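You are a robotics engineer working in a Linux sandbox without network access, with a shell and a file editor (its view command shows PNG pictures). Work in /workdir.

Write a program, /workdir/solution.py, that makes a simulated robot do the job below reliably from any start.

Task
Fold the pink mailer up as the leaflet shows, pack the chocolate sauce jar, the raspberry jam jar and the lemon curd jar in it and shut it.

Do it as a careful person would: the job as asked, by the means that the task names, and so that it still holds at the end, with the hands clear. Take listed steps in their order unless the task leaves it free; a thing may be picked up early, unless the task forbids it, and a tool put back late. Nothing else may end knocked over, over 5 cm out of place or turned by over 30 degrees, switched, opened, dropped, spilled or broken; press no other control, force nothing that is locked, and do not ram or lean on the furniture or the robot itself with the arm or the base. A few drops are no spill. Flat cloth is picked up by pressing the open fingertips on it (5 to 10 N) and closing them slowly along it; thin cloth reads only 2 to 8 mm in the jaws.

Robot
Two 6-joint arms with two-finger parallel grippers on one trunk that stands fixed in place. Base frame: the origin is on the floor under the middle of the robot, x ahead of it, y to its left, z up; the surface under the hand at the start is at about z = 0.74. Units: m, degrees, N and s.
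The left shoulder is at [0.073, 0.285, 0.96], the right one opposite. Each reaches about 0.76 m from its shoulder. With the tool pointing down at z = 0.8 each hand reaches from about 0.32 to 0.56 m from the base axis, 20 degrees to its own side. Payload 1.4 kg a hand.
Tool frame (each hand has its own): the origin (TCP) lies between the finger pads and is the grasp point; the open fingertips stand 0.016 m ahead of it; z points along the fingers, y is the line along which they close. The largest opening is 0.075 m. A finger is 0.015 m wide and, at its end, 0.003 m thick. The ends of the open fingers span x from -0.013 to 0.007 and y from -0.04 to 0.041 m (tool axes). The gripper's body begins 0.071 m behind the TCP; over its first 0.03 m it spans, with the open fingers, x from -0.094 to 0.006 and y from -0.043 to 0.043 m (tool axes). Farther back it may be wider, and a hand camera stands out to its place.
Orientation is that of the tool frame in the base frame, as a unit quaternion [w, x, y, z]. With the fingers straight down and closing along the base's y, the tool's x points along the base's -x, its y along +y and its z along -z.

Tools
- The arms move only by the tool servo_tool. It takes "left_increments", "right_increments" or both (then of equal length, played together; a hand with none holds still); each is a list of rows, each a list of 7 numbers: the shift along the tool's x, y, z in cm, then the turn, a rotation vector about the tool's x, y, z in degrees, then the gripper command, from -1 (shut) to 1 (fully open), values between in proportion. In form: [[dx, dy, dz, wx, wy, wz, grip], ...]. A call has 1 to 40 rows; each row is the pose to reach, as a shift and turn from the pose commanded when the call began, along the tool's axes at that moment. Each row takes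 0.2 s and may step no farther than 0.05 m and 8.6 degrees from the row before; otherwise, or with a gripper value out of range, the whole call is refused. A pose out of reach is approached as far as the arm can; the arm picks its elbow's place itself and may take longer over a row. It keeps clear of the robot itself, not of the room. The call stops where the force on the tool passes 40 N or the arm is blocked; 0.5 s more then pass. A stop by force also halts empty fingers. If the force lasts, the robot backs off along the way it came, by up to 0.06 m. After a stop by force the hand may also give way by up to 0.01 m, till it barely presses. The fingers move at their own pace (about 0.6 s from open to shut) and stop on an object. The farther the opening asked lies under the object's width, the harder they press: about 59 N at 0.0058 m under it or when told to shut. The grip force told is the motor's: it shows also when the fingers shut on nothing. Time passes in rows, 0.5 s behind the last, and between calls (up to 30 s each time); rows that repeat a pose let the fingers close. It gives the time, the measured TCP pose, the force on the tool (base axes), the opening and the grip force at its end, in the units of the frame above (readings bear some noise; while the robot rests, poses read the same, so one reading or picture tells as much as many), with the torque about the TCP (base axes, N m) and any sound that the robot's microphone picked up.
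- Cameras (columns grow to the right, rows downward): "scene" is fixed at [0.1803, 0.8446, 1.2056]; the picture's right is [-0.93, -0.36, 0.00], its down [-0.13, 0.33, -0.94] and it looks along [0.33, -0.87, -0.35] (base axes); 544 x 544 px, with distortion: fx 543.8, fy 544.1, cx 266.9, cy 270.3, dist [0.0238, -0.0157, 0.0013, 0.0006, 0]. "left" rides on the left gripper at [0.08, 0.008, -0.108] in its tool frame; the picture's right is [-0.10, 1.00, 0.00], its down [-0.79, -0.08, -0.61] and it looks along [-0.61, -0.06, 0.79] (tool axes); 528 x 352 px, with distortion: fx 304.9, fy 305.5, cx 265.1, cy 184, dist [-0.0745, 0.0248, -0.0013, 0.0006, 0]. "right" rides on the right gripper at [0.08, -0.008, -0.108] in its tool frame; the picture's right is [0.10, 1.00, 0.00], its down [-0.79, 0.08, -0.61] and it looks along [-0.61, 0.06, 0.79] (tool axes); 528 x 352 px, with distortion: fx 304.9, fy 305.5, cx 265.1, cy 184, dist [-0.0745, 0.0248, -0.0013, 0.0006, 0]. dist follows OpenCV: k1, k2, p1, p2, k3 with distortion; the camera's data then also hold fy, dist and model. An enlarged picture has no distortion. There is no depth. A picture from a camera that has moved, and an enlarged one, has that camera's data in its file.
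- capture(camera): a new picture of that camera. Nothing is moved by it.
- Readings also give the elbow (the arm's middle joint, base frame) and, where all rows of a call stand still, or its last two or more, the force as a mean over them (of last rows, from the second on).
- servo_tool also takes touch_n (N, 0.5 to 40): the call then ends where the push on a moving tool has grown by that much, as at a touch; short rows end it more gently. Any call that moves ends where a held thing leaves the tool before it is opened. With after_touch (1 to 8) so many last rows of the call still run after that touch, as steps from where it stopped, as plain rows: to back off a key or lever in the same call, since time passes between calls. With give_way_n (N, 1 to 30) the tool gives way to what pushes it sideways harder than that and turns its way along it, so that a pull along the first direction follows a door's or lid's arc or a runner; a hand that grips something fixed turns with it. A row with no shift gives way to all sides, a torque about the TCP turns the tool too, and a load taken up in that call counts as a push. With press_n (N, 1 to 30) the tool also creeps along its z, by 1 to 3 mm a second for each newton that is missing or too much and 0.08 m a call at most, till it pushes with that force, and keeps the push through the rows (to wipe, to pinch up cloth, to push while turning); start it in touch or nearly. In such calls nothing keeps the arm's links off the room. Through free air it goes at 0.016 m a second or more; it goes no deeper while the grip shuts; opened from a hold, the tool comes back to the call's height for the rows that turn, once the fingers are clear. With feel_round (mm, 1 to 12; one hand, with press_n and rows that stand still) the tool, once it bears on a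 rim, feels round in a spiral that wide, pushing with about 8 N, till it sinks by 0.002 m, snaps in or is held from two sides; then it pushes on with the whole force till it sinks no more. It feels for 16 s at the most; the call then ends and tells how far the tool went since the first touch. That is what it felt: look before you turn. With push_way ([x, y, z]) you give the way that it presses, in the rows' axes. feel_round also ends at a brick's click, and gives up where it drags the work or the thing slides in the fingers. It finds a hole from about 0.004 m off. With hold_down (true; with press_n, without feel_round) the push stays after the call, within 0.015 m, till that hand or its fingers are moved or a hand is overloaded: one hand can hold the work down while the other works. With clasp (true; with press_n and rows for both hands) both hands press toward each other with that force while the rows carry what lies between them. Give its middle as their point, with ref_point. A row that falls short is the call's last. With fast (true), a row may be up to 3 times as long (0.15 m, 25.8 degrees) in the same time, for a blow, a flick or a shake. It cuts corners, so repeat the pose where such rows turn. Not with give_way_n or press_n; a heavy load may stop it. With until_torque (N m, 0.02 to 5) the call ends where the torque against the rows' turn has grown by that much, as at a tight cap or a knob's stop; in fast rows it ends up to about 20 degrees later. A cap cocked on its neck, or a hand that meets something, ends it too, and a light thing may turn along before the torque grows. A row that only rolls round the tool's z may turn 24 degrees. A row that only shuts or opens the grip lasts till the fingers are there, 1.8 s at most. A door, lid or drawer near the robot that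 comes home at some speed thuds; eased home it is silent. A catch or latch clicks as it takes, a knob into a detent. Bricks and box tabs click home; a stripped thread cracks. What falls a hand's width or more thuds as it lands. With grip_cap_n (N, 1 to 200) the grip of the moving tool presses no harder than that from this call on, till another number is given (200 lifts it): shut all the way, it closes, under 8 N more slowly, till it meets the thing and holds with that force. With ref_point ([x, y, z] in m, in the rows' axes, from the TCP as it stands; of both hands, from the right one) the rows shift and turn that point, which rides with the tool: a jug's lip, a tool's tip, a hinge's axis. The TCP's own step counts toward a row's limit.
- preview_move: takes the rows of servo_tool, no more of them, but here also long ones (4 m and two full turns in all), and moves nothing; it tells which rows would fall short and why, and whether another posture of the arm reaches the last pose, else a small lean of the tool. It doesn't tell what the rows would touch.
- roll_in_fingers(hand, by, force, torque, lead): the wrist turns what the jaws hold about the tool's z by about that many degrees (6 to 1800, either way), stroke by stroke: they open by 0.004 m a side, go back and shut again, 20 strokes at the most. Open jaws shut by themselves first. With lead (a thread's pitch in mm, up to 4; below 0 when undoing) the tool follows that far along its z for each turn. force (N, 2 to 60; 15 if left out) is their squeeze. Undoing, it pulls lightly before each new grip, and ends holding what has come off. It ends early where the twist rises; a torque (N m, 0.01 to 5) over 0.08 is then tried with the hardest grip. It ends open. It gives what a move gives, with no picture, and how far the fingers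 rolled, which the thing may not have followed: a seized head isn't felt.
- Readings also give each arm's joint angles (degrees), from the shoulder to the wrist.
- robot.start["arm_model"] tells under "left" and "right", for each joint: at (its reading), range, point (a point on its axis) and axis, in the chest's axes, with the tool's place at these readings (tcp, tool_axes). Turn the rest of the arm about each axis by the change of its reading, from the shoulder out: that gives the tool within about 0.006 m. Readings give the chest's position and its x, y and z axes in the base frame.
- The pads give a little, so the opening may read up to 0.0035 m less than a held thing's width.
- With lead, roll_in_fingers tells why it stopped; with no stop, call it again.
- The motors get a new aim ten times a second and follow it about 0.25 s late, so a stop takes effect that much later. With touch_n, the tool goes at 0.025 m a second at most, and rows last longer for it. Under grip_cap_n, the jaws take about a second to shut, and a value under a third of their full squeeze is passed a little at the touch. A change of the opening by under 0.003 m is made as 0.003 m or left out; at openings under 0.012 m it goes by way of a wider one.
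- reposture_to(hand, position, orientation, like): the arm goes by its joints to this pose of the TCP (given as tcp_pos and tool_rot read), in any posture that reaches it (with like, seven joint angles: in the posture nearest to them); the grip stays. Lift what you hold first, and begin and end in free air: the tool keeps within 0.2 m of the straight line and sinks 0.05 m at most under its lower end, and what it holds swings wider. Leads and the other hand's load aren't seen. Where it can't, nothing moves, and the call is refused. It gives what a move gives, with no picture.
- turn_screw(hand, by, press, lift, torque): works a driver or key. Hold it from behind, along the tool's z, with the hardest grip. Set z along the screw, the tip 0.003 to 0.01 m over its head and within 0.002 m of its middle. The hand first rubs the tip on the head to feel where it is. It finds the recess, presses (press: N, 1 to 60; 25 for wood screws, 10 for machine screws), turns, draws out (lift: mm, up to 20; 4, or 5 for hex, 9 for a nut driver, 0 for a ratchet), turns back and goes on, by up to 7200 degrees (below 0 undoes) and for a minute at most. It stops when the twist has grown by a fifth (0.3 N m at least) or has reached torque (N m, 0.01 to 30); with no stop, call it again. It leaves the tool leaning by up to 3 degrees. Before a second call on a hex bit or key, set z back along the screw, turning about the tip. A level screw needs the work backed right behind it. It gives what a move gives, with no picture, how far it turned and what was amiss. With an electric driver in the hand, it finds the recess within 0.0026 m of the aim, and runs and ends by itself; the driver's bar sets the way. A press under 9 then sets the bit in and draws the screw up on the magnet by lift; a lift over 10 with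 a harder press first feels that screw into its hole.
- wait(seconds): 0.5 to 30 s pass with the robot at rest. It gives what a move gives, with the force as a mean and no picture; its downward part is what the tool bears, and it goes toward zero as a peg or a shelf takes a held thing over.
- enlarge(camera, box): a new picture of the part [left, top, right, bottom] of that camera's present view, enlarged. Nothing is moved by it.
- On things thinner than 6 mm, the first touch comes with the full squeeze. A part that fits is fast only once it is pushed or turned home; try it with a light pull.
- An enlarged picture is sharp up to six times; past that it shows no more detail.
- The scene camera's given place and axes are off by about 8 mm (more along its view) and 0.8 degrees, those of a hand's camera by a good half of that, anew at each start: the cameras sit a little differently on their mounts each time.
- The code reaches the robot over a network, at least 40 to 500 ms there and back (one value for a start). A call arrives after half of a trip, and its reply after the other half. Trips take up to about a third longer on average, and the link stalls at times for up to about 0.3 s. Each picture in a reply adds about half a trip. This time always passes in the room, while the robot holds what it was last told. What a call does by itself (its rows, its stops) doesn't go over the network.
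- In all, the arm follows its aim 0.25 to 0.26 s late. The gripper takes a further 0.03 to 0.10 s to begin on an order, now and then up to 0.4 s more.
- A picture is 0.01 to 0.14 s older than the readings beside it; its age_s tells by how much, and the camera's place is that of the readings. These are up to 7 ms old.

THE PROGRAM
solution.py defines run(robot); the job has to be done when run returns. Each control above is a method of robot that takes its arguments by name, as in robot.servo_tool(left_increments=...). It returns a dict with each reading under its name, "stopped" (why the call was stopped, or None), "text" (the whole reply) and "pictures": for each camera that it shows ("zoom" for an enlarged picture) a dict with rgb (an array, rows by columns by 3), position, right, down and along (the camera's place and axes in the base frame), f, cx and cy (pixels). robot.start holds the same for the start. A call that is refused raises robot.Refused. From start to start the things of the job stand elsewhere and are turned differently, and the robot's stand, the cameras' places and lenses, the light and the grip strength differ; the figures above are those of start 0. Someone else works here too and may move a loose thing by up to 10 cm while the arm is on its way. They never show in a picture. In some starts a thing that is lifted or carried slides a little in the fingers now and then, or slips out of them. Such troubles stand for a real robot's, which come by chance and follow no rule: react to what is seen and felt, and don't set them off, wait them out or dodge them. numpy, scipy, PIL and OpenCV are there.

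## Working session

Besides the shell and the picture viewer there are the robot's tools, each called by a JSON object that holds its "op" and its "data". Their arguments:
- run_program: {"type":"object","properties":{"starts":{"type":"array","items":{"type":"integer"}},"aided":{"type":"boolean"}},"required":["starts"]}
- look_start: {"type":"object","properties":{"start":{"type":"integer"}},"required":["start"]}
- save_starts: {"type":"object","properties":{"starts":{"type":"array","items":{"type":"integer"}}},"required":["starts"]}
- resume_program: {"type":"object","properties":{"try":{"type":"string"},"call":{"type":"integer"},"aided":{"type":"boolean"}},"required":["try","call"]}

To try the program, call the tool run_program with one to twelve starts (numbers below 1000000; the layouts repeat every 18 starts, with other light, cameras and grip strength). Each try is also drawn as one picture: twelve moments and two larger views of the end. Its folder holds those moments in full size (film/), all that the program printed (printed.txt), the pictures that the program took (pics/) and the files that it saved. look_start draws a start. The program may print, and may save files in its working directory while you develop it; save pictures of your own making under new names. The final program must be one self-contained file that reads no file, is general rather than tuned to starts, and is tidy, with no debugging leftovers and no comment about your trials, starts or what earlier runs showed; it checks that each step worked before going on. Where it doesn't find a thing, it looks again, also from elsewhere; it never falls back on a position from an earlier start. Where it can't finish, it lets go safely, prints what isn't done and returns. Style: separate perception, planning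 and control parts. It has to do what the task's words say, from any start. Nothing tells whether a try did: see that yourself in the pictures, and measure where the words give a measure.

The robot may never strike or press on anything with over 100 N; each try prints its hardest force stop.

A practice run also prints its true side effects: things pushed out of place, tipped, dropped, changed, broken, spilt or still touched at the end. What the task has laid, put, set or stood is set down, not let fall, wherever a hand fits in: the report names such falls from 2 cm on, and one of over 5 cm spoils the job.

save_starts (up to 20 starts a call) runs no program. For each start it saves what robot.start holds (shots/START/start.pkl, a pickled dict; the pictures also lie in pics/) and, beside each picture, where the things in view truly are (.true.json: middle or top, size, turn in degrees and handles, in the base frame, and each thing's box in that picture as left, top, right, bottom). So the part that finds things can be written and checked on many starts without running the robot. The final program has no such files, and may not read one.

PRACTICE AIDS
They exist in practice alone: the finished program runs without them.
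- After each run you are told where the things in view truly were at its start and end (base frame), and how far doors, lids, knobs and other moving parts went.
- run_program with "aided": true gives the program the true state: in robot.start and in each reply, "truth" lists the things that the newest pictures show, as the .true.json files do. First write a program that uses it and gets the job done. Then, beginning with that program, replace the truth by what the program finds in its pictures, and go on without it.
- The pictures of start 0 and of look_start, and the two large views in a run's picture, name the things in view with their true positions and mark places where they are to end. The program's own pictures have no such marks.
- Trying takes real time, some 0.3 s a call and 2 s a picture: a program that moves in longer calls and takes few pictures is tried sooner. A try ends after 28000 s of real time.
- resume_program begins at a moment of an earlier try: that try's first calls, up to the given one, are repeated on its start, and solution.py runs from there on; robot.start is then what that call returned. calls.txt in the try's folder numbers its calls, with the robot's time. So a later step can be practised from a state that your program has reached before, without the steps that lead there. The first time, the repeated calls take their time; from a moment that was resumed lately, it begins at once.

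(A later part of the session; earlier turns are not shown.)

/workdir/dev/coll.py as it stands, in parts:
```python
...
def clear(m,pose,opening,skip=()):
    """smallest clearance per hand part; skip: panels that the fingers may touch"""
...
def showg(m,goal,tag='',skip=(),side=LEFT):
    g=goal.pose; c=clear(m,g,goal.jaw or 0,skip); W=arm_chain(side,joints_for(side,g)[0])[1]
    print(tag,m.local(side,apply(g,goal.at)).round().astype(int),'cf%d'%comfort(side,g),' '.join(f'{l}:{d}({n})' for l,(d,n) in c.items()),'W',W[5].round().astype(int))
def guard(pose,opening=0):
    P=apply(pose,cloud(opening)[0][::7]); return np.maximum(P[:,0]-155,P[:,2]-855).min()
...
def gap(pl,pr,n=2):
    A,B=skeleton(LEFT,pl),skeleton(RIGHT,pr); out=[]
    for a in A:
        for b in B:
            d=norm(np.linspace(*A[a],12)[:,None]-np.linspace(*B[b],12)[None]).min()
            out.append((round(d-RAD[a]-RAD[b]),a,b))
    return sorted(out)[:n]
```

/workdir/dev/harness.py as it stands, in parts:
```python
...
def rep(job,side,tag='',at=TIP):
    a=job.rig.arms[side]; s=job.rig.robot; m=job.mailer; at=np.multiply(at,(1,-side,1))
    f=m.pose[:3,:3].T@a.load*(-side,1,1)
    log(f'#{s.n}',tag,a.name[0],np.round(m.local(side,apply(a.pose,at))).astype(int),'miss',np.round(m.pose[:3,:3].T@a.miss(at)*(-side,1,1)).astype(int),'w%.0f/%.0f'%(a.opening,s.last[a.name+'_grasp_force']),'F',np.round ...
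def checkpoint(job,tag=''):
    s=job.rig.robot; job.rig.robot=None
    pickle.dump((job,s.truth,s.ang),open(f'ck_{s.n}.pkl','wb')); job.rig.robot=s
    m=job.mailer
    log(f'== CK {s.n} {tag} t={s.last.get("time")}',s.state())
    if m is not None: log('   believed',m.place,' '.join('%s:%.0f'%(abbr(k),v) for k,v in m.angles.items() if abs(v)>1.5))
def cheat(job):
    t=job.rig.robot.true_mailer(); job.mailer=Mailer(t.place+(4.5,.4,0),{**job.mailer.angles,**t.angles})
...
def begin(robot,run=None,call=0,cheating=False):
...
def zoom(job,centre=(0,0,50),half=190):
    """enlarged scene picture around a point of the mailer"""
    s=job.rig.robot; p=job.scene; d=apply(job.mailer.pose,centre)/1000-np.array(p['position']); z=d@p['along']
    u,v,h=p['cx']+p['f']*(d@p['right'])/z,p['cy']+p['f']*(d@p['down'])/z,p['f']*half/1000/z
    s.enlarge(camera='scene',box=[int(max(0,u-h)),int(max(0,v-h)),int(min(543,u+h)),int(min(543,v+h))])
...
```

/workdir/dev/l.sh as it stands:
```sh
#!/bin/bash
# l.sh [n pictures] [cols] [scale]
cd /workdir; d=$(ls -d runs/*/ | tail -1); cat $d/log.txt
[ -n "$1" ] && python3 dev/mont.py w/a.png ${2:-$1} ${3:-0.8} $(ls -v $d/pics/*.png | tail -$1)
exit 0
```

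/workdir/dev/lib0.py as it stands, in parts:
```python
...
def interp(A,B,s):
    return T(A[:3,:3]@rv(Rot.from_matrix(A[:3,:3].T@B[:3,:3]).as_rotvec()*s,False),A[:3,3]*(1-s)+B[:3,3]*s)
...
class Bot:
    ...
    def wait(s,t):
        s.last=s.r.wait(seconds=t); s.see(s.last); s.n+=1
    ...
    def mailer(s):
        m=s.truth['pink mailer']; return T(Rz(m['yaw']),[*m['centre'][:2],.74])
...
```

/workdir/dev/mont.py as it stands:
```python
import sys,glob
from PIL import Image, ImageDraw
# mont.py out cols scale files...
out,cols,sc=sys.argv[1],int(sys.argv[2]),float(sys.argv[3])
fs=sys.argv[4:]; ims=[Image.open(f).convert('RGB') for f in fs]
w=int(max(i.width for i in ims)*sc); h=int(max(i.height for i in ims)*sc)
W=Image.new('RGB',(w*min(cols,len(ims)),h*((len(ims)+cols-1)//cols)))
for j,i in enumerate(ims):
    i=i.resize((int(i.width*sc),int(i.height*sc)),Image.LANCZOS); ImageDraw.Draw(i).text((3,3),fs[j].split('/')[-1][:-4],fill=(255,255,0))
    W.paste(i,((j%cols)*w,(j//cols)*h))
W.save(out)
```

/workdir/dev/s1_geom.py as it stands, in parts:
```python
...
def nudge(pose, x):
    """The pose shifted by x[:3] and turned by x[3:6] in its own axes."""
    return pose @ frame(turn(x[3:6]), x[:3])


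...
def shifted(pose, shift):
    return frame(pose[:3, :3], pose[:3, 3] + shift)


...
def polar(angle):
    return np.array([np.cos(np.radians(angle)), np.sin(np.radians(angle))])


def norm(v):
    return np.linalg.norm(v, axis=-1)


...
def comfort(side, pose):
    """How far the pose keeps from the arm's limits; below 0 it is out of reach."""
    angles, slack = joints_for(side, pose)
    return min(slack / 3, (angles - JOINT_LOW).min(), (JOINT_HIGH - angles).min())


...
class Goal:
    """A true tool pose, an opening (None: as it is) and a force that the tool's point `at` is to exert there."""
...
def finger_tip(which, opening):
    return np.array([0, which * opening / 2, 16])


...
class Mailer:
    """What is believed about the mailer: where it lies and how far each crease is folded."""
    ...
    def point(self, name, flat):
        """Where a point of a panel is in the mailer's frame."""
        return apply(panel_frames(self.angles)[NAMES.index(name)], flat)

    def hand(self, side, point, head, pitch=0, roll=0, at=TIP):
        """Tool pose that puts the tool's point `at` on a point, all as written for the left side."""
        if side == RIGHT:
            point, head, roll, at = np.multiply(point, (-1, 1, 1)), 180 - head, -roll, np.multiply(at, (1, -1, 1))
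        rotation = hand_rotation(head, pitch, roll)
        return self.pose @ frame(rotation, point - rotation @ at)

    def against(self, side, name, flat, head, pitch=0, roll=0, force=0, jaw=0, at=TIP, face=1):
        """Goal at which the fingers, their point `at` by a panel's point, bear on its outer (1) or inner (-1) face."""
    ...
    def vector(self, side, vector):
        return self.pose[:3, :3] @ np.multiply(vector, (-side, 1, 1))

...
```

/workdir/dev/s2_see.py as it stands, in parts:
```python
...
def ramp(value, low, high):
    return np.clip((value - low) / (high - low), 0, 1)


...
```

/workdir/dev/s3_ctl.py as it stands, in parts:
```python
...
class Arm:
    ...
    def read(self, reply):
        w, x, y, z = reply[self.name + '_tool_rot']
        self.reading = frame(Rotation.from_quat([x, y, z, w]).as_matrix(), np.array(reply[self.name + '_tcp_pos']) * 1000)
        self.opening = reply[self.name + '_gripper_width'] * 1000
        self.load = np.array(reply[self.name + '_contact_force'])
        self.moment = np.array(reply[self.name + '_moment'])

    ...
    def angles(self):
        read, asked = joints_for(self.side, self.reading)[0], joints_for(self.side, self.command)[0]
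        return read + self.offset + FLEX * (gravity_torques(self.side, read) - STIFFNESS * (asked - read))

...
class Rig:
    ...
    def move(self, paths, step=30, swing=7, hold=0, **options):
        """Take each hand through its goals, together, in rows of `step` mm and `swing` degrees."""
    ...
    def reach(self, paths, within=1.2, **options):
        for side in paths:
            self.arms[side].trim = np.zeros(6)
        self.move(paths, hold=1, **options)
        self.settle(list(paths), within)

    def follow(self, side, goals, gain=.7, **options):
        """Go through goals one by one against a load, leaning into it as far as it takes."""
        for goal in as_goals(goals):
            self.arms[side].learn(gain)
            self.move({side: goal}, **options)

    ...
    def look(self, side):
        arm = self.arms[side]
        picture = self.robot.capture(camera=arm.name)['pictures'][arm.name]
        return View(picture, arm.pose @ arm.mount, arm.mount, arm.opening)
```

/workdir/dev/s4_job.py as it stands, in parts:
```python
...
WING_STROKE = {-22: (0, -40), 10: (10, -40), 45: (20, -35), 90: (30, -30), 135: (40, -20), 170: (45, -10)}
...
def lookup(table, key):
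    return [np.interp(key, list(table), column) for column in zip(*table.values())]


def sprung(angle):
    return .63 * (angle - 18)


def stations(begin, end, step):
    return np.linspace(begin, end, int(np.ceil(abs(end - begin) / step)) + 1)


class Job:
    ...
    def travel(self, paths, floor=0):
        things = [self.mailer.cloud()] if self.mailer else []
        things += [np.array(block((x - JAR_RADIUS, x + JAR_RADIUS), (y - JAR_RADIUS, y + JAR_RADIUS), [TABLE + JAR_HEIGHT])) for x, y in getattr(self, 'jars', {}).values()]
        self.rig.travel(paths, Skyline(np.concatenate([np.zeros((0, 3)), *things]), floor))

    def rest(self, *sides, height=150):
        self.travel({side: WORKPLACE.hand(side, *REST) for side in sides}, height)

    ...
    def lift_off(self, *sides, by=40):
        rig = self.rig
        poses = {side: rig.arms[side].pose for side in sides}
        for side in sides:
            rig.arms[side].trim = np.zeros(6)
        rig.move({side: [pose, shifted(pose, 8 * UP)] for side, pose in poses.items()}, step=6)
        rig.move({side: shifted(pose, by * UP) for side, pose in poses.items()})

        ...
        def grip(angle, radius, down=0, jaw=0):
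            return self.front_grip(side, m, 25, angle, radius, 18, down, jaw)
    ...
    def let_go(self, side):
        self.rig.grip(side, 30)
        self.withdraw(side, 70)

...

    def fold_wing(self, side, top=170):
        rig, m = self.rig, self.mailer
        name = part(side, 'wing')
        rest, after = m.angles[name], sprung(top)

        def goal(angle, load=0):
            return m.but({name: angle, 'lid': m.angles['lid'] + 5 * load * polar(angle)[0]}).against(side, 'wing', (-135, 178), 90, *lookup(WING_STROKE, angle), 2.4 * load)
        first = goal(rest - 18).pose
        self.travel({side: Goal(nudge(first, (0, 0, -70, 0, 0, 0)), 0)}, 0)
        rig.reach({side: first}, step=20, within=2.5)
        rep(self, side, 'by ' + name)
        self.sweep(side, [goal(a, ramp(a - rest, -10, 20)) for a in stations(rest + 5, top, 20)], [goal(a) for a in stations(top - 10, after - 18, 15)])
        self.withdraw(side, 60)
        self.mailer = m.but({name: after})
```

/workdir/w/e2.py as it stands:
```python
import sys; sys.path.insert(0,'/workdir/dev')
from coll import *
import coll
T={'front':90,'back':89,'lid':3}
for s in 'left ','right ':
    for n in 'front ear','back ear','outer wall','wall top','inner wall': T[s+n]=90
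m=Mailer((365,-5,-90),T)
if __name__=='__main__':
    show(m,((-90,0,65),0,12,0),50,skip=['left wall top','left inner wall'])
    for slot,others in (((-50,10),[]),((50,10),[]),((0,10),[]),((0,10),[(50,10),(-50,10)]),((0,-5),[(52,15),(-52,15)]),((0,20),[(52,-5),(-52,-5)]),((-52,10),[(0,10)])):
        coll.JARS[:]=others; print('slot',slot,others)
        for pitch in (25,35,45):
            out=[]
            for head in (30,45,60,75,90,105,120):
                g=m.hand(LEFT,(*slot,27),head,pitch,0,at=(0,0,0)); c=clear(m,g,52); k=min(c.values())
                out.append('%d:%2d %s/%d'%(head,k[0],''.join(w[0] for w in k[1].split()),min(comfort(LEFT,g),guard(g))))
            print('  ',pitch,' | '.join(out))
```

View /workdir/w/a.png

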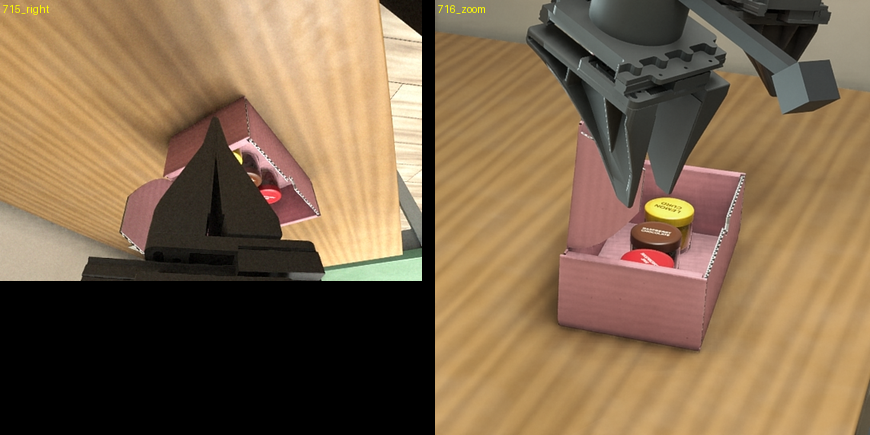

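```bash
cd /workdir; cat > w/e5.py <<'E'
from e2 import *
from s4_job import *
m0=m.but({'lid':-20})
def tuck_grip(side,m,x=-50,pitch=30,head=0,y=246):
    return m.hand(side,m.point('tuck',(x,y,0)),head,pitch,m.angles['lid']+m.angles['tuck'],at=(4,0,16))
print('comfort of tuck pinch: rows lid, cols tuck')
for place in ((365,-5,-90),(340,-5,-90),(385,-5,-90)):
  for pitch in (20,35,50):
    print(place,pitch,' || '.join('lid%d: '%lid+' '.join('%3d'%min(comfort(LEFT,g),guard(g)) for t in (0,15,30,60,90,110) for g in [tuck_grip(LEFT,Mailer(place,m0.angles).but({'lid':lid,'tuck':t}),pitch=pitch)]) for lid in (-30,-20,-5,10)))
for lid,t in ((-20,25),(-8,15)):
  for pitch in (30,45):
    h=tuck_grip(RIGHT,m0.but({'lid':lid,'tuck':t}),pitch=pitch)
    print(lid,t,pitch,clear(m0.but({'lid':lid,'tuck':t,'right wing':88}),h,0,['tuck']))
    for a in (-18,45,90,135,172):
        mm=m0.but({'lid':lid,'tuck':t,'left wing':a}); g=mm.against(LEFT,'wing',(-131,175),90,*lookup(WING_STROKE,a)); c=clear(mm,g.pose,0,['left wing'])
        print('   ',a,'cf%d'%comfort(LEFT,g.pose),min(c.values()),gap(g.pose,h,1))
E
cd w; python3 e5.py
```

```text
comfort of tuck pinch: rows lid, cols tuck
(365, -5, -90) 20 lid-30: -30 -14   6  46  43  15 || lid-20: -19   2  22  58  34  -6 || lid-5:   9  28  47  41   3 -37 || lid10:  34  53  52  27 -34 -59
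(365, -5, -90) 35 lid-30: -20  -9  16  55  35   7 || lid-20: -14  13  33  51  27 -12 || lid-5:  20  39  59  32  -4 -40 || lid10:  47  57  41  18 -38 -59
(365, -5, -90) 50 lid-30: -15   8  27  53  32   3 || lid-20:   7  24  43  45  23 -14 || lid-5:  32  46  53  27  -8 -39 || lid10:  47  48  34  14 -40 -58
(340, -5, -90) 20 lid-30: -25 -14  12  52  39  13 || lid-20: -19   9  28  56  30 -10 || lid-5:  14  33  52  38   1 -42 || lid10:  38  57  48  24 -38 -63
(340, -5, -90) 35 lid-30: -20   4  23  56  31   4 || lid-20:  -3  20  40  46  23 -16 || lid-5:  27  46  57  28  -7 -45 || lid10:  51  52  37  14 -43 -64
(340, -5, -90) 50 lid-30: -14  16  34  52  27   0 || lid-20:  15  32  46  39  19 -19 || lid-5:  39  47  49  23 -12 -45 || lid10:  48  43  30   9 -46 -63
(385, -5, -90) 20 lid-30: -36 -18   0  41  46  17 || lid-20: -20  -8  17  57  37  -4 || lid-5:   3  23  43  44   5 -34 || lid10:  30  49  55  29 -31 -55
(385, -5, -90) 35 lid-30: -26  -9  10  51  39  10 || lid-20: -13   8  27  52  31  -9 || lid-5:  15  34  54  36  -1 -36 || lid10:  42  59  45  21 -35 -55
(385, -5, -90) 50 lid-30: -15   2  20  52  37   6 || lid-20:  -1  18  37  49  25 -10 || lid-5:  26  44  52  31  -5 -35 || lid10:  46  52  38  17 -35 -53
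-20 25 30 {'tip': (16, 'lid'), 'finger': (24, 'lid'), 'body': (48, 'tuck'), 'cam': (94, 'tuck'), 'wrist': (67, 'tuck')}
    -18 cf25 (40, 'lid') [(154, 'finger', 'finger')]
    45 cf56 (37, 'lid') [(154, 'finger', 'finger')]
    90 cf46 (35, 'lid') [(129, 'finger', 'finger')]
    135 cf47 (26, 'lid') [(90, 'hand', 'hand')]
    172 cf54 (5, 'lid') [(63, 'hand', 'hand')]
-20 25 45 {'tip': (16, 'lid'), 'finger': (22, 'lid'), 'body': (46, 'tuck'), 'cam': (94, 'tuck'), 'wrist': (49, 'tuck')}
    -18 cf25 (40, 'lid') [(156, 'finger', 'finger')]
    45 cf56 (37, 'lid') [(155, 'finger', 'finger')]
    90 cf46 (35, 'lid') [(131, 'finger', 'finger')]
    135 cf47 (26, 'lid') [(103, 'finger', 'finger')]
    172 cf54 (5, 'lid') [(72, 'hand', 'finger')]
-8 15 30 {'tip': (16, 'lid'), 'finger': (24, 'lid'), 'body': (48, 'tuck'), 'cam': (94, 'tuck'), 'wrist': (75, 'tuck')}
    -18 cf30 (37, 'lid') [(155, 'finger', 'finger')]
    45 cf53 (37, 'lid') [(153, 'finger', 'finger')]
    90 cf42 (35, 'lid') [(130, 'finger', 'finger')]
    135 cf44 (16, 'tuck') [(89, 'hand', 'hand')]
    172 cf51 (0, 'tuck') [(61, 'hand', 'hand')]
-8 15 45 {'tip': (16, 'lid'), 'finger': (23, 'lid'), 'body': (46, 'tuck'), 'cam': (94, 'tuck'), 'wrist': (49, 'tuck')}
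    -18 cf30 (37, 'lid') [(156, 'finger', 'finger')]
    45 cf53 (37, 'lid') [(155, 'finger', 'finger')]
    90 cf42 (35, 'lid') [(132, 'finger', 'finger')]
    135 cf44 (16, 'tuck') [(100, 'hand', 'finger')]
    172 cf51 (0, 'tuck') [(68, 'hand', 'finger')]
```

```bash
cd /workdir; python3 - <<'E'
p='dev/s4_job.py'; s=open(p).read()
s=s.replace("""            return m.but({name: angle, 'lid': m.angles['lid'] + 5 * load * polar(angle)[0]}).against(side, 'wing', (-135, 178), 90, *lookup(WING_STROKE, angle), 2.4 * load)""",
"""            return m.but({name: angle}).against(side, 'wing', (-131, 172), 90, *lookup(WING_STROKE, angle), 2.8 * load)""")
s=s.replace("def fold_wing(self, side, top=170)","def fold_wing(self, side, top=174)")
s+='''
    def tuck_grip(self, side, lid, tuck, jaw=0, down=0):
        m = self.mailer.but({'lid': lid, 'tuck': tuck})
        pose = m.hand(side, m.point('tuck', (-50, 246, 0)), 0, 35, lid + tuck, at=(4, 0, 16))
        return Goal(pose, jaw, m.vector(side, (0, *(-down * polar(90 + lid)))), (4, 0, 32))

    def take_tuck(self, side, down=5):
        rig, m = self.rig, self.mailer
        lid = m.angles['lid']
        tuck = max(m.angles['tuck'], 4 - lid)
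        around = shifted(self.tuck_grip(side, lid, tuck).pose, m.vector(side, (0, .45 * (tuck - m.angles['tuck']), 0)))
        self.travel({side: Goal(nudge(around, (0, 0, -50, 0, 0, 0)), 60)})
        rig.reach({side: around}, step=20, within=3)
        rig.grip(side, 0, 60)
        rig.move({side: self.tuck_grip(side, -20, 24, 0, down)}, hold=1)
        rep(self, side, 'took tuck')
        self.mailer = m.but({'lid': -20, 'tuck': 24})

    def fold_tuck(self, side, top=100):
        rig, after = self.rig, sprung(top)
        for tuck in stations(45, top, 20):
            rig.follow(side, self.tuck_grip(side, -24, tuck, 0, 3), .5, swing=6)
            rep(self, side, 'tuck %d' % tuck)
        rig.arms[side].trim = np.zeros(6)
        rig.move({side: [self.tuck_grip(side, -20, tuck) for tuck in stations(top - 10, after, 15)]}, swing=6)
        self.mailer = self.mailer.but({'tuck': after})
        self.let_go(side)
'''
open(p,'w').write(s)
E
cat > solution.py <<'E'
import sys; sys.path.insert(0,'/workdir/dev')
from harness import *
@guarded
def run(robot):
    job=begin(robot,'052_start9',611,True); cheat(job); rig=job.rig
    job.take_tuck(LEFT); job.fold_wing(RIGHT); job.rest(RIGHT); checkpoint(job,'wing')
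    job.fold_tuck(LEFT); job.rest(LEFT); zoom(job); cheat(job); checkpoint(job,'tuck')
E
```

```text
(no output)
```

{"op": "resume_program", "data": {"try": "052_start9", "call": 611, "aided": true}}

```text
start 9: the program ran to its end; ended at 1080 s after 33 calls; force stops 0; side effects: none; picture: runs/053_start9/film.png
truly, at the start (base frame, m): pink mailer middle [0.32, 0.003, 0.741], turned -96.0 degrees; chocolate sauce jar middle [0.465, -0.246, 0.759], turned 82.0 degrees; pink mailer inside top [0.324, 0.003, 0.743], turned -96.0 degrees; raspberry jam jar middle [0.472, 0.331, 0.759], turned -133.0 degrees; lemon curd jar middle [0.571, -0.195, 0.759], turned -107.0 degrees; pink mailer left outer wall middle [0.333, 0.137, 0.741], turned to -0.0 degrees (shut 90.0, open 0.0); pink mailer left wall top middle [0.337, 0.172, 0.741], turned to 0.0 degrees (shut 90.0, open 0.0); pink mailer left front ear middle [0.246, 0.136, 0.741], turned to -0.0 degrees (shut 90.0, open 0.0); pink mailer left inner wall middle [0.341, 0.206, 0.741], turned to 0.0 degrees (shut 90.0, open 0.0); pink mailer left back ear middle [0.419, 0.119, 0.741], turned to 0.0 degrees (shut 90.0, open 0.0); pink mailer front wall middle [0.232, 0.012, 0.741], turned to 0.0 degrees (shut 90.0, open 0.0); pink mailer back wall middle [0.407, -0.006, 0.741], turned to -0.0 degrees (shut 90.0, open 0.0); pink mailer left lid wing middle [0.505, 0.1, 0.741], turned to 0.0 degrees (shut 90.0, open 0.0); pink mailer right inner wall middle [0.299, -0.2, 0.741], turned to 0.0 degrees (shut 90.0, open 0.0); pink mailer lid middle [0.493, -0.015, 0.741], turned to -0.0 degrees (shut 90.0, open 0.0); pink mailer right wall top middle [0.302, -0.166, 0.741], turned to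 0.0 degrees (shut 90.0, open 0.0)
truly, at the end (base frame, m): pink mailer middle [0.376, -0.021, 0.741], turned -87.0 degrees; chocolate sauce jar middle [0.377, -0.027, 0.762], turned 179.0 degrees; pink mailer inside top [0.38, -0.021, 0.743], turned -87.0 degrees; raspberry jam jar middle [0.371, 0.027, 0.762], turned 136.0 degrees; lemon curd jar middle [0.378, -0.079, 0.762], turned -13.0 degrees; pink mailer right lid wing middle [0.435, -0.108, 0.864], turned to 95.0 degrees (shut 90.0, open 0.0); pink mailer right wall top middle [0.381, -0.121, 0.804], turned to 92.3 degrees (shut 90.0, open 0.0); pink mailer left lid wing middle [0.425, 0.075, 0.864], turned to 86.8 degrees (shut 90.0, open 0.0); pink mailer right outer wall middle [0.382, -0.125, 0.773], turned to 89.6 degrees (shut 90.0, open 0.0); pink mailer right inner wall middle [0.381, -0.117, 0.773], turned to 87.0 degrees (shut 90.0, open 0.0); pink mailer left wall top middle [0.371, 0.079, 0.805], turned to 86.6 degrees (shut 90.0, open 0.0); pink mailer left outer wall middle [0.371, 0.082, 0.773], turned to 89.6 degrees (shut 90.0, open 0.0); pink mailer left inner wall middle [0.371, 0.075, 0.774], turned to 92.8 degrees (shut 90.0, open 0.0); pink mailer tuck flap middle [0.455, -0.017, 0.932], turned to 50.1 degrees (shut 90.0, open 0.0); pink mailer lid middle [0.451, -0.017, 0.856], turned to -19.2 degrees (shut 90.0, open 0.0); pink mailer front wall middle [0.319, -0.024, 0.773], turned to 89.7 degrees (shut 90.0, open 0.0)
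truly, parts that move: pink mailer left outer wall turns from 90 (shut) to 0 (open) degrees: -0 at the start, -0 to 89.6 on the way, 89.6 at the end; pink mailer left wall top turns from 90 (shut) to 0 (open) degrees: 0 at the start, 0 to 86.7 on the way, 86.6 at the end; pink mailer left front ear turns from 90 (shut) to 0 (open) degrees: -0 at the start, -0 to -0 on the way, -0 at the end; pink mailer left inner wall turns from 90 (shut) to 0 (open) degrees: 0 at the start, 0 to 92.8 on the way, 92.8 at the end; pink mailer left back ear turns from 90 (shut) to 0 (open) degrees: 0 at the start, 0 to 89.5 on the way, 89.5 at the end; pink mailer front wall turns from 90 (shut) to 0 (open) degrees: 0 at the start, 0 to 91.2 on the way, 89.7 at the end; pink mailer back wall turns from 90 (shut) to 0 (open) degrees: -0 at the start, -0 to 91.2 on the way, 89.5 at the end; pink mailer left lid wing turns from 90 (shut) to 0 (open) degrees: 0 at the start, 0 to 162.8 on the way, 86.8 at the end
```

```bash
cd /workdir; dev/l.sh 1
```

```text
#616 took tuck l [-45  92 191] miss [-1  3 -5] w2/56 F [-1  2  9] (374 -19 -87) lW:87 lid:-18 tuck:21
#619 by right wing r [-122  106  101] miss [0 2 1] w0/40 F [ 0 -1  1] (374 -19 -87) lW:87 lid:-18 tuck:22
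#620 sweep r [-129   91  106] miss [-4  0  2] w0/40 F [ 1  4 -1] (374 -19 -87) lW:87 lid:-18 tuck:22
#622 sweep r [-126   56  121] miss [-2  2  0] w0/40 F [-2  3  0] (373 -19 -88) lW:87 lid:-18 tuck:21
#624 sweep r [-107   44  125] miss [ 3 -3  2] w0/40 F [-2  3 -2] (373 -19 -88) lW:87 lid:-18 tuck:21
#626 sweep r [-77  45 129] miss [ 0 -3 -2] w0/40 F [-2 -1 -2] (373 -19 -88) lW:87 lid:-18 tuck:21
#628 sweep r [-60  60 122] miss [ 1 -2 -2] w0/41 F [-2 -3  0] (373 -19 -88) lW:87 lid:-18 tuck:21
#630 sweep r [-57  63 111] miss [3 6 5] w0/40 F [ 1 -3  1] (375 -20 -87) lW:87 lid:-17 tuck:22
#631 sprung r [-104   41  126] miss [0 0 1] w0/41 F [ 0 -2 -1] (375 -20 -87) lW:87 lid:-18 tuck:22
== CK 634 wing t=1063.0 (375 -20 -87) lW:87 lid:-18 tuck:22
   believed [372.5 -16.6 -88. ] front:90 back:89 lid:-20 tuck:24 lfe:90 lbe:90 low:90 lwt:87 liw:93 lW:87 rfe:90 rbe:90 row:90 rwt:92 riw:87 rW:98
#635 tuck 45 l [-46  97 185] miss [-1  0 -3] w2/56 F [0 2 6] (375 -20 -87) lW:87 lid:-24 tuck:45
#636 tuck 63 l [-46  93 180] miss [-1 -1 -1] w2/56 F [-1  2  6] (375 -20 -87) lW:87 lid:-26 tuck:66
#637 tuck 81 l [-46  88 175] miss [-1  0  0] w2/56 F [-2 -1  4] (375 -20 -87) lW:87 lid:-25 tuck:83
#638 tuck 100 l [-45  83 168] miss [-2  3  1] w2/56 F [-1  0  5] (374 -20 -87) lW:87 lid:-24 tuck:100
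== CK 644 tuck t=1079.8 (376 -21 -87) lW:87 lid:-19 tuck:50
   believed [380.5 -20.6 -87. ] front:90 back:90 lid:-19 tuck:50 lfe:90 lbe:90 low:90 lwt:87 liw:93 lW:87 rfe:90 rbe:90 row:90 rwt:92 riw:87
```

```bash
cd /workdir; python3 - <<'E'
p='dev/s4_job.py'; s=open(p).read()
s+='''
    def straddle(self, side, lid, tuck, down=0, wide=0, reach=25):
        """Goal for one fingertip on the tuck and the other on the lid (or, `wide` open, above it)."""
        m = self.mailer.but({'lid': lid, 'tuck': tuck})
        front, rear = m.point('tuck', (-15, 229.3 + reach, -CARD / 2)), m.point('lid', (-15, 189, -CARD / 2))
        roll = np.degrees(np.arctan2(*(rear - front)[:0:-1]))
        jaw = wide or norm(rear - front)
        at = finger_tip(-1, jaw) + (3, 0, 0)
        pose = m.hand(side, front, 0, 25, max(roll, np.interp(lid, (0, 50), (3, -12))), at)
        return Goal(pose, jaw, -down * UP, at * (1, -side * bool(wide), 1))

    def shut(self, side, top=114):
        rig, arm, m = self.rig, self.rig.arms[side], self.mailer
        lid, tuck = m.angles['lid'], m.angles['tuck']
        first = self.straddle(side, lid - 6, tuck - 6, wide=62).pose
        self.travel({side: Goal(shifted(first, 30 * UP), 62)})
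        rig.reach({side: first}, step=15, within=2.5)
        for angle in stations(lid + 8, 54, 12):
            rig.follow(side, self.straddle(side, angle, tuck + 12 * ramp(angle - lid, 0, 40), 2, 62), .5, step=10)
            rep(self, side, 'lid %d' % angle, finger_tip(-1, arm.opening))
        checkpoint(self, 'lowered')
        for angle in stations(tuck + 14, top, 13):
            rig.follow(side, self.straddle(side, 54, angle, 3), .5, step=10, grip_cap_n=25, hold=1)
            rep(self, side, 'tuck %d' % angle, finger_tip(-1, arm.opening))
        checkpoint(self, 'squeezed')
        for angle in (61, 67, 72):
            rig.follow(side, self.straddle(side, angle, top, 4), .5, step=10, hold=1)
            rep(self, side, 'lid %d' % angle, finger_tip(-1, arm.opening))
        checkpoint(self, 'entered')
        self.press_lid(side)

    def press_lid(self, side):
        rig, arm, m = self.rig, self.rig.arms[side], self.mailer

        def goal(lid, roll, jaw, down):
            at = finger_tip(1, jaw) + (3, 0, 0)
            pose = m.hand(side, m.but({'lid': lid}).point('lid', (-15, 189, -CARD / 2)), 0, 25, roll, at)
            return Goal(pose, jaw, -down * UP, at * (1, -side, 1))
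        for step in ((73, 12, 46, 4), (74, 0, 56, 4), (76, -6, 62, 4), (83, -6, 62, 5), (90, -6, 62, 7), (92, -6, 62, 12)):
            rig.follow(side, goal(*step), .3, step=8, hold=1)
            rep(self, side, 'press %d' % step[0], finger_tip(1, arm.opening))
        self.lift_off(side, by=60)
        rep(self, side, 'off')
'''
open(p,'w').write(s)
E
cat > w/e6.py <<'E'
from e2 import *
from s4_job import *
job=Job.__new__(Job); job.mailer=m0=m.but({'left wing':90,'right wing':90})
for lid,t,w in ((-25,44,62),(-10,52,62),(20,62,62),(45,62,62),(54,62,62),(54,64,0),(54,90,0),(54,114,0),(61,114,0),(72,114,0)):
    g=job.straddle(LEFT,lid,t,wide=w); print(lid,t,round(g.jaw),round(np.degrees(np.arcsin(g.pose[2,1]))),end=' '); showg(m0.but({'lid':lid,'tuck':t}),g,'',skip=['lid','tuck'])
E
cd w; python3 e6.py; cd ..
cat > solution.py <<'E'
import sys; sys.path.insert(0,'/workdir/dev')
from harness import *
import s4_job
@guarded
def run(robot):
    job=begin(robot,'053_start9',644,True); cheat(job); rig=job.rig
    job.travel({RIGHT:Goal(job.mailer.hand(RIGHT,(-230,-40,190),10,45,0),OPENING)},100)
    def ck(job,tag): rig.look(RIGHT); zoom(job,(0,0,80),130); checkpoint(job,tag)
    s4_job.checkpoint=ck
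    job.shut(LEFT); rig.robot.wait(seconds=3); job.rest(LEFT); ck(job,'shut')
E
```

```text
-25 44 62 3  [-15  99 187] cf2 tip:79(left wing) finger:80(left wing) body:50(tuck) cam:82(tuck) wrist:119(tuck) W [ 486   44 1114]
-10 52 62 3  [-15  63 192] cf11 tip:79(left wing) finger:79(left wing) body:55(tuck) cam:81(tuck) wrist:125(tuck) W [ 450   44 1119]
20 62 62 -3  [-15  -3 174] cf24 tip:77(left wing) finger:77(left wing) body:76(tuck) cam:86(tuck) wrist:144(tuck) W [ 403   44 1097]
45 62 62 -10  [-15 -43 138] cf32 tip:71(back) finger:71(left wing) body:67(tuck) cam:74(lid) wrist:134(tuck) W [ 386   44 1054]
54 62 62 -12  [-15 -53 121] cf35 tip:56(front) finger:65(front) body:62(lid) cam:70(lid) wrist:130(tuck) W [ 380   44 1036]
54 64 58 -12  [-15 -25 115] cf36 tip:55(front) finger:64(front) body:62(lid) cam:69(lid) wrist:130(tuck) W [ 378   44 1036]
54 90 49 -5  [-15 -22 109] cf44 tip:47(front) finger:55(front) body:56(lid) cam:65(lid) wrist:124(lid) W [ 358   44 1034]
54 114 40 1  [-15 -17 107] cf49 tip:44(front) finger:51(front) body:53(lid) cam:62(lid) wrist:120(lid) W [ 343   44 1032]
61 114 40 8  [-15 -22  98] cf59 tip:31(front) finger:38(front) body:53(lid) cam:62(lid) wrist:120(lid) W [ 316   44 1021]
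72 114 40 19  [-15 -27  82] cf50 tip:12(front) finger:17(front) body:53(lid) cam:62(lid) wrist:119(lid) W [277  44 996]
```

```bash
cd /workdir; sed -i 's/np.interp(lid, (0, 50), (3, -12))/np.interp(lid, (-25, 50), (14, -12))/' dev/s4_job.py; cd w; python3 e6.py | head -3
```

```text
-25 44 62 14  [-15  99 187] cf15 tip:79(left wing) finger:79(left wing) body:49(tuck) cam:82(tuck) wrist:118(tuck) W [ 450   44 1114]
-10 52 62 9  [-15  63 192] cf17 tip:79(left wing) finger:79(left wing) body:54(tuck) cam:81(tuck) wrist:122(tuck) W [ 431   44 1120]
20 62 62 -2  [-15  -3 174] cf25 tip:77(left wing) finger:77(left wing) body:75(tuck) cam:86(tuck) wrist:144(tuck) W [ 399   44 1098]
```

{"op": "resume_program", "data": {"try": "053_start9", "call": 644, "aided": true}}

```text
start 9: the program ran to its end; ended at 1127 s after 37 calls; force stops 0; side effects: none; picture: runs/054_start9/film.png
truly, at the start (base frame, m): pink mailer middle [0.32, 0.003, 0.741], turned -96.0 degrees; chocolate sauce jar middle [0.465, -0.246, 0.759], turned 82.0 degrees; pink mailer inside top [0.324, 0.003, 0.743], turned -96.0 degrees; raspberry jam jar middle [0.472, 0.331, 0.759], turned -133.0 degrees; lemon curd jar middle [0.571, -0.195, 0.759], turned -107.0 degrees; pink mailer left outer wall middle [0.333, 0.137, 0.741], turned to -0.0 degrees (shut 90.0, open 0.0); pink mailer left wall top middle [0.337, 0.172, 0.741], turned to 0.0 degrees (shut 90.0, open 0.0); pink mailer left front ear middle [0.246, 0.136, 0.741], turned to -0.0 degrees (shut 90.0, open 0.0); pink mailer left inner wall middle [0.341, 0.206, 0.741], turned to 0.0 degrees (shut 90.0, open 0.0); pink mailer left back ear middle [0.419, 0.119, 0.741], turned to 0.0 degrees (shut 90.0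, open 0.0); pink mailer front wall middle [0.232, 0.012, 0.741], turned to 0.0 degrees (shut 90.0, open 0.0); pink mailer back wall middle [0.407, -0.006, 0.741], turned to -0.0 degrees (shut 90.0, open 0.0); pink mailer left lid wing middle [0.505, 0.1, 0.741], turned to 0.0 degrees (shut 90.0, open 0.0); pink mailer right inner wall middle [0.299, -0.2, 0.741], turned to 0.0 degrees (shut 90.0, open 0.0); pink mailer lid middle [0.493, -0.015, 0.741], turned to -0.0 degrees (shut 90.0, open 0.0); pink mailer right wall top middle [0.302, -0.166, 0.741], turned to 0.0 degrees (shut 90.0, open 0.0)
truly, at the end (base frame, m): pink mailer middle [0.4, -0.023, 0.741], turned -91.0 degrees; chocolate sauce jar middle [0.398, -0.029, 0.762], turned 174.0 degrees; raspberry jam jar middle [0.397, 0.026, 0.762], turned 132.0 degrees; lemon curd jar middle [0.397, -0.082, 0.762], turned -17.0 degrees; pink mailer right lid wing middle [0.395, -0.113, 0.818], turned to 94.8 degrees (shut 90.0, open 0.0); pink mailer right wall top middle [0.398, -0.123, 0.804], turned to 92.2 degrees (shut 90.0, open 0.0); pink mailer right outer wall middle [0.398, -0.126, 0.773], turned to 89.6 degrees (shut 90.0, open 0.0); pink mailer right inner wall middle [0.398, -0.119, 0.773], turned to 87.1 degrees (shut 90.0, open 0.0); pink mailer left lid wing middle [0.399, 0.07, 0.818], turned to 88.2 degrees (shut 90.0, open 0.0); pink mailer left wall top middle [0.402, 0.077, 0.805], turned to 86.5 degrees (shut 90.0, open 0.0); pink mailer tuck flap middle [0.339, -0.022, 0.867], turned to 38.8 degrees (shut 90.0, open 0.0); pink mailer left front ear middle [0.371, 0.078, 0.772], turned to 89.5 degrees (shut 90.0, open 0.0); pink mailer left outer wall middle [0.403, 0.081, 0.773], turned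 to 89.6 degrees (shut 90.0, open 0.0); pink mailer lid middle [0.411, -0.023, 0.837], turned to 52.9 degrees (shut 90.0, open 0.0); pink mailer left inner wall middle [0.402, 0.073, 0.774], turned to 92.8 degrees (shut 90.0, open 0.0); pink mailer front wall middle [0.344, -0.022, 0.773], turned to 90.3 degrees (shut 90.0, open 0.0)
truly, parts that move: pink mailer left outer wall turns from 90 (shut) to 0 (open) degrees: -0 at the start, -0 to 89.6 on the way, 89.6 at the end; pink mailer left wall top turns from 90 (shut) to 0 (open) degrees: 0 at the start, 0 to 86.6 on the way, 86.5 at the end; pink mailer left front ear turns from 90 (shut) to 0 (open) degrees: -0 at the start, -0 to 89.5 on the way, 89.5 at the end; pink mailer left inner wall turns from 90 (shut) to 0 (open) degrees: 0 at the start, 0 to 92.8 on the way, 92.8 at the end; pink mailer left back ear turns from 90 (shut) to 0 (open) degrees: 0 at the start, 0 to 89.5 on the way, 89.5 at the end; pink mailer front wall turns from 90 (shut) to 0 (open) degrees: 0 at the start, 0 to 90.3 on the way, 90.3 at the end; pink mailer back wall turns from 90 (shut) to 0 (open) degrees: -0 at the start, -0 to 91.2 on the way, 91.2 at the end; pink mailer left lid wing turns from 90 (shut) to 0 (open) degrees: 0 at the start, 0 to 88.9 on the way, 88.2 at the end
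```

```bash
cd /workdir; dev/l.sh 8 4 0.6
```

```text
#649 lid -11 l [-14  66 191] miss [ 2 -2  2] w62/0 F [1 3 2] (376 -21 -87) lW:87 lid:-12 rW:95 tuck:50
#650 lid 0 l [-15  45 191] miss [ 3 -6  0] w62/0 F [2 4 2] (376 -21 -87) lW:87 lid:-4 rW:95 tuck:51
#651 lid 10 l [-15  18 185] miss [ 2 -2 -1] w62/0 F [0 2 3] (376 -21 -87) lW:87 lid:9 rW:95 tuck:53
#652 lid 21 l [-15  -7 175] miss [ 3  0 -2] w62/0 F [0 2 3] (376 -21 -87) lW:87 lid:21 rW:95 tuck:54
#653 lid 32 l [-16 -26 160] miss [ 3  0 -1] w62/0 F [-1  2  2] (376 -21 -87) lW:87 lid:32 rW:95 tuck:56
#654 lid 43 l [-12 -45 145] miss [ 0  3 -3] w62/0 F [-3 -3  1] (376 -21 -87) lW:88 lid:42 rW:95 tuck:57
#655 lid 54 l [-12 -59 123] miss [ 0  5 -2] w62/0 F [-1 -1  2] (376 -21 -87) lW:88 lid:53 rW:95 tuck:58
== CK 657 lowered t=1097.2 (376 -21 -87) lW:88 lid:53 rW:95 tuck:58
   believed [380.5 -20.6 -87. ] front:90 back:90 lid:-19 tuck:50 lfe:90 lbe:90 low:90 lwt:87 liw:93 lW:87 rfe:90 rbe:90 row:90 rwt:92 riw:87 rW:95
#658 tuck 64 l [-12 -59 120] miss [0 5 0] w57/0 F [0 0 3] (377 -22 -87) lW:88 lid:55 rW:95 tuck:59
#659 tuck 76 l [-13 -60 114] miss [0 9 2] w54/1 F [-1 -2  1] (378 -22 -87) lW:88 lid:58 rW:95 tuck:60
#660 tuck 89 l [-13 -60 111] miss [ 0 12  1] w50/1 F [ 0 -1  3] (378 -22 -87) lW:88 lid:60 rW:95 tuck:61
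#661 tuck 101 l [-12 -47 108] miss [0 3 1] w46/0 F [0 0 1] (391 -22 -89) lW:88 lid:61 rW:95 tuck:62
#662 tuck 114 l [-14 -39 106] miss [2 1 1] w40/1 F [0 0 2] (400 -23 -91) lW:88 lid:62 rW:95 tuck:62
== CK 664 squeezed t=1103.1 (400 -23 -91) lW:88 lid:62 rW:95 tuck:62
   believed [380.5 -20.6 -87. ] front:90 back:90 lid:-19 tuck:50 lfe:90 lbe:90 low:90 lwt:87 liw:93 lW:87 rfe:90 rbe:90 row:90 rwt:92 riw:87 rW:95
#665 lid 61 l [-14 -43  93] miss [2 0 3] w40/0 F [0 0 1] (400 -23 -91) lW:89 lid:69 rW:95 tuck:62
#666 lid 67 l [-14 -46  84] miss [2 1 1] w40/0 F [1 0 2] (400 -23 -91) lW:89 lid:73 rW:95 tuck:60
#667 lid 72 l [-14 -49  73] miss [2 3 3] w40/0 F [1 1 3] (400 -23 -91) lW:89 lid:76 rW:95 tuck:60
== CK 669 entered t=1107.3 (400 -23 -91) lW:89 lid:76 rW:95 tuck:60
   believed [380.5 -20.6 -87. ] front:90 back:90 lid:-19 tuck:50 lfe:90 lbe:90 low:90 lwt:87 liw:93 lW:87 rfe:90 rbe:90 row:90 rwt:92 riw:87 rW:95
#670 press 73 l [-15  -7  88] miss [ 3 -2  0] w46/0 F [-1 -1  2] (400 -23 -91) lW:89 lid:75 rW:95 tuck:51
#671 press 74 l [-13  -3  89] miss [ 1 -7 -2] w56/0 F [-1  0  2] (400 -23 -91) lW:89 lid:74 rW:95 tuck:50
#672 press 76 l [-13  -1  87] miss [ 0 -9 -2] w62/0 F [-1  0  2] (401 -23 -91) lW:89 lid:75 rW:95 tuck:50
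#673 press 83 l [-13  -3  78] miss [ 0 -9 -1] w62/0 F [-1  1  2] (401 -23 -91) lW:89 lid:82 rW:95 tuck:50
#674 press 90 l [-12  -3  72] miss [ 0 -9 -4] w62/0 F [0 2 6] (401 -23 -91) lW:89 lid:86 rW:95 tuck:45
#675 press 92 l [-12  -2  71] miss [  0 -10  -6] w62/0 F [-2  1 11] (401 -23 -91) lW:89 lid:87 rW:95 tuck:38
#677 off l [-13 -35 130] miss [1 1 3] w62/0 F [ 0  1 -1] (400 -23 -91) lW:88 lid:53 rW:95 tuck:39
== CK 681 shut t=1126.4 (400 -23 -91) lW:88 lid:53 rW:95 tuck:39
   believed [380.5 -20.6 -87. ] front:90 back:90 lid:-19 tuck:50 lfe:90 lbe:90 low:90 lwt:87 liw:93 lW:87 rfe:90 rbe:90 row:90 rwt:92 riw:87 rW:95
```

View /workdir/w/a.png

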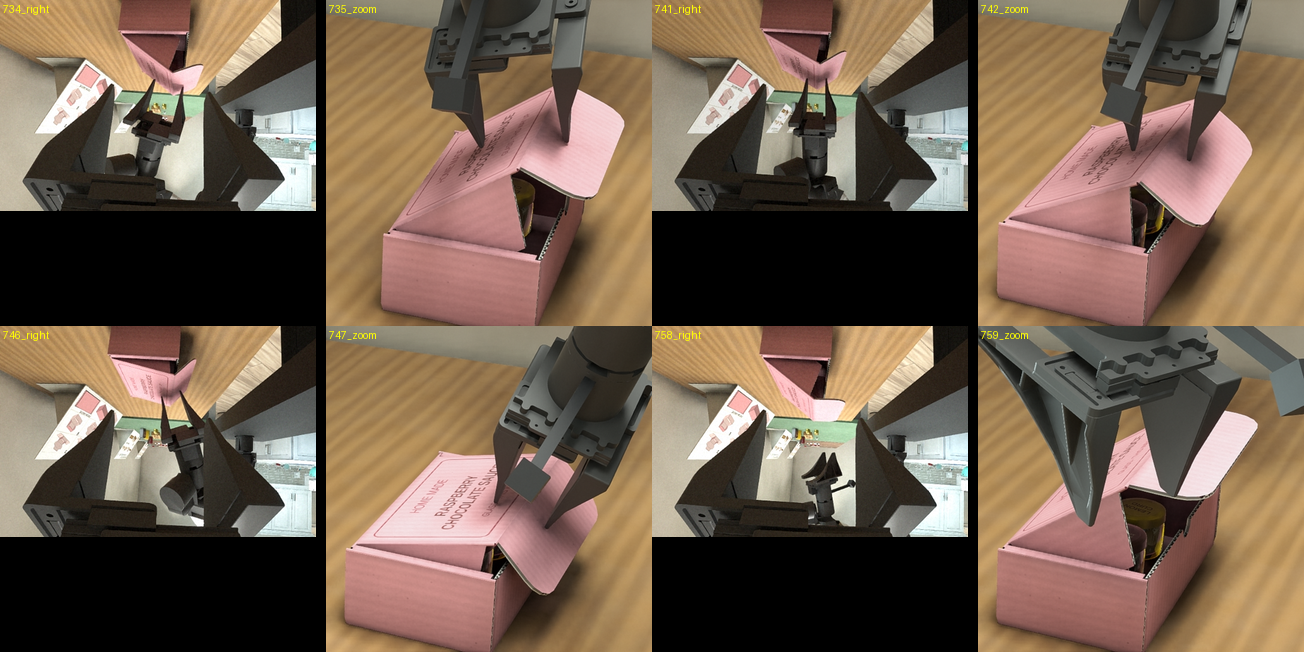

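```bash
cd /workdir; python3 - <<'E'
p='dev/s4_job.py'; s=open(p).read()
s=s[:s.index("    def straddle(")]
s+='''    def straddle(self, side, lid, tuck, down=0, wide=0, reach=44):
        """Goal for one fingertip on the tuck and the other on the lid (or, `wide` open, above it)."""
        m = self.mailer.but({'lid': lid, 'tuck': tuck})
        front, rear = m.point('tuck', (-15, 229.3 + reach, -CARD / 2)), m.point('lid', (-15, 192, -CARD / 2))
        roll = np.degrees(np.arctan2(*(rear - front)[:0:-1]))
        jaw = wide or min(norm(rear - front), OPENING)
        at = finger_tip(-1, jaw) + (3, 0, 0)
        pose = m.hand(side, front, 0, 25, max(roll, np.interp(lid, (-25, 45), (14, -8))), at)
        return Goal(pose, jaw, -down * UP, at * (1, -side * bool(wide), 1))

    def shut(self, side, top=124, low=47):
        rig, arm, m = self.rig, self.rig.arms[side], self.mailer
        lid, tuck = m.angles['lid'], m.angles['tuck']
        first = self.straddle(side, lid - 2, tuck - 5, wide=OPENING).pose
        self.travel({side: Goal(shifted(first, 30 * UP), OPENING)})
        rig.reach({side: first}, step=15, within=2.5)
        for angle in stations(lid + 8, low, 12):
            rig.follow(side, self.straddle(side, angle, np.interp(angle, (lid, lid + 30, low), (tuck, 72, 80)), 2.5, OPENING), .5, step=10)
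            rep(self, side, 'lid %d' % angle, finger_tip(-1, arm.opening))
        checkpoint(self, 'lowered')
        for angle in stations(84, top, 10):
            rig.follow(side, self.straddle(side, low + 2, angle, 3), .3, step=10, grip_cap_n=25, hold=1)
            rep(self, side, 'tuck %d' % angle, finger_tip(-1, arm.opening))
        checkpoint(self, 'squeezed')
        for angle in (56, 62, 68):
            rig.follow(side, self.straddle(side, angle, top, 4), .5, step=10, hold=1)
            rep(self, side, 'lid %d' % angle, finger_tip(-1, arm.opening))
        checkpoint(self, 'entered')
        self.press_lid(side)

    def press_lid(self, side):
        rig, arm, m = self.rig, self.rig.arms[side], self.mailer

        def goal(lid, roll, jaw, down):
            at = finger_tip(1, jaw) + (3, 0, 0)
            pose = m.hand(side, m.but({'lid': lid}).point('lid', (-15, 192, -CARD / 2)), 0, 25, roll, at)
            return Goal(pose, jaw, -down * UP, at * (1, -side, 1))
        for step in ((70, 26, 46, 4), (72, 14, 52, 4), (75, 4, 58, 4), (82, -4, 62, 5), (90, -6, 62, 7), (92, -6, 62, 12)):
            rig.follow(side, goal(*step), .3, step=8, hold=1)
            rep(self, side, 'press %d' % step[0], finger_tip(1, arm.opening))
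        self.lift_off(side, by=60)
        rep(self, side, 'off')
'''
open(p,'w').write(s)
E
sed -i 's/^for lid,t,w in .*/for lid,t,w in ((-21,45,75),(-10,57,75),(20,74,75),(47,80,75),(49,84,0),(49,100,0),(49,124,0),(62,124,0),(68,124,0)):/' w/e6.py; cd w; python3 e6.py
```

```text
-21 45 75 13  [-15  83 207] cf13 tip:88(left wing) finger:89(left wing) body:68(tuck) cam:101(tuck) wrist:137(tuck) W [ 444   44 1136]
-10 57 75 9  [-15  48 204] cf18 tip:85(left wing) finger:87(left wing) body:70(tuck) cam:96(tuck) wrist:139(tuck) W [ 420   44 1133]
20 74 75 0  [-15 -22 167] cf31 tip:77(left wing) finger:75(left wing) body:75(tuck) cam:82(lid) wrist:144(tuck) W [ 381   44 1092]
47 80 75 0  [-15 -58 116] cf47 tip:50(front) finger:59(front) body:52(tuck) cam:61(lid) wrist:120(tuck) W [ 345   44 1041]
49 84 63 4  [-15 -27 112] cf54 tip:44(front) finger:53(front) body:51(tuck) cam:60(lid) wrist:120(tuck) W [ 325   44 1036]
49 100 55 13  [-15 -22 108] cf59 tip:36(front) finger:44(front) body:47(tuck) cam:57(lid) wrist:116(tuck) W [ 300   44 1028]
49 124 41 28  [-15 -14 104] cf47 tip:36(front) finger:38(front) body:42(tuck) cam:54(lid) wrist:113(tuck) W [ 264   44 1007]
62 124 41 41  [-15 -21  87] cf36 tip:17(front) finger:16(front) body:42(tuck) cam:54(lid) wrist:114(tuck) W [222  44 966]
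68 124 41 47  [-15 -23  79] cf32 tip:9(front) finger:7(front) body:42(tuck) cam:54(lid) wrist:115(tuck) W [206  44 945]
```

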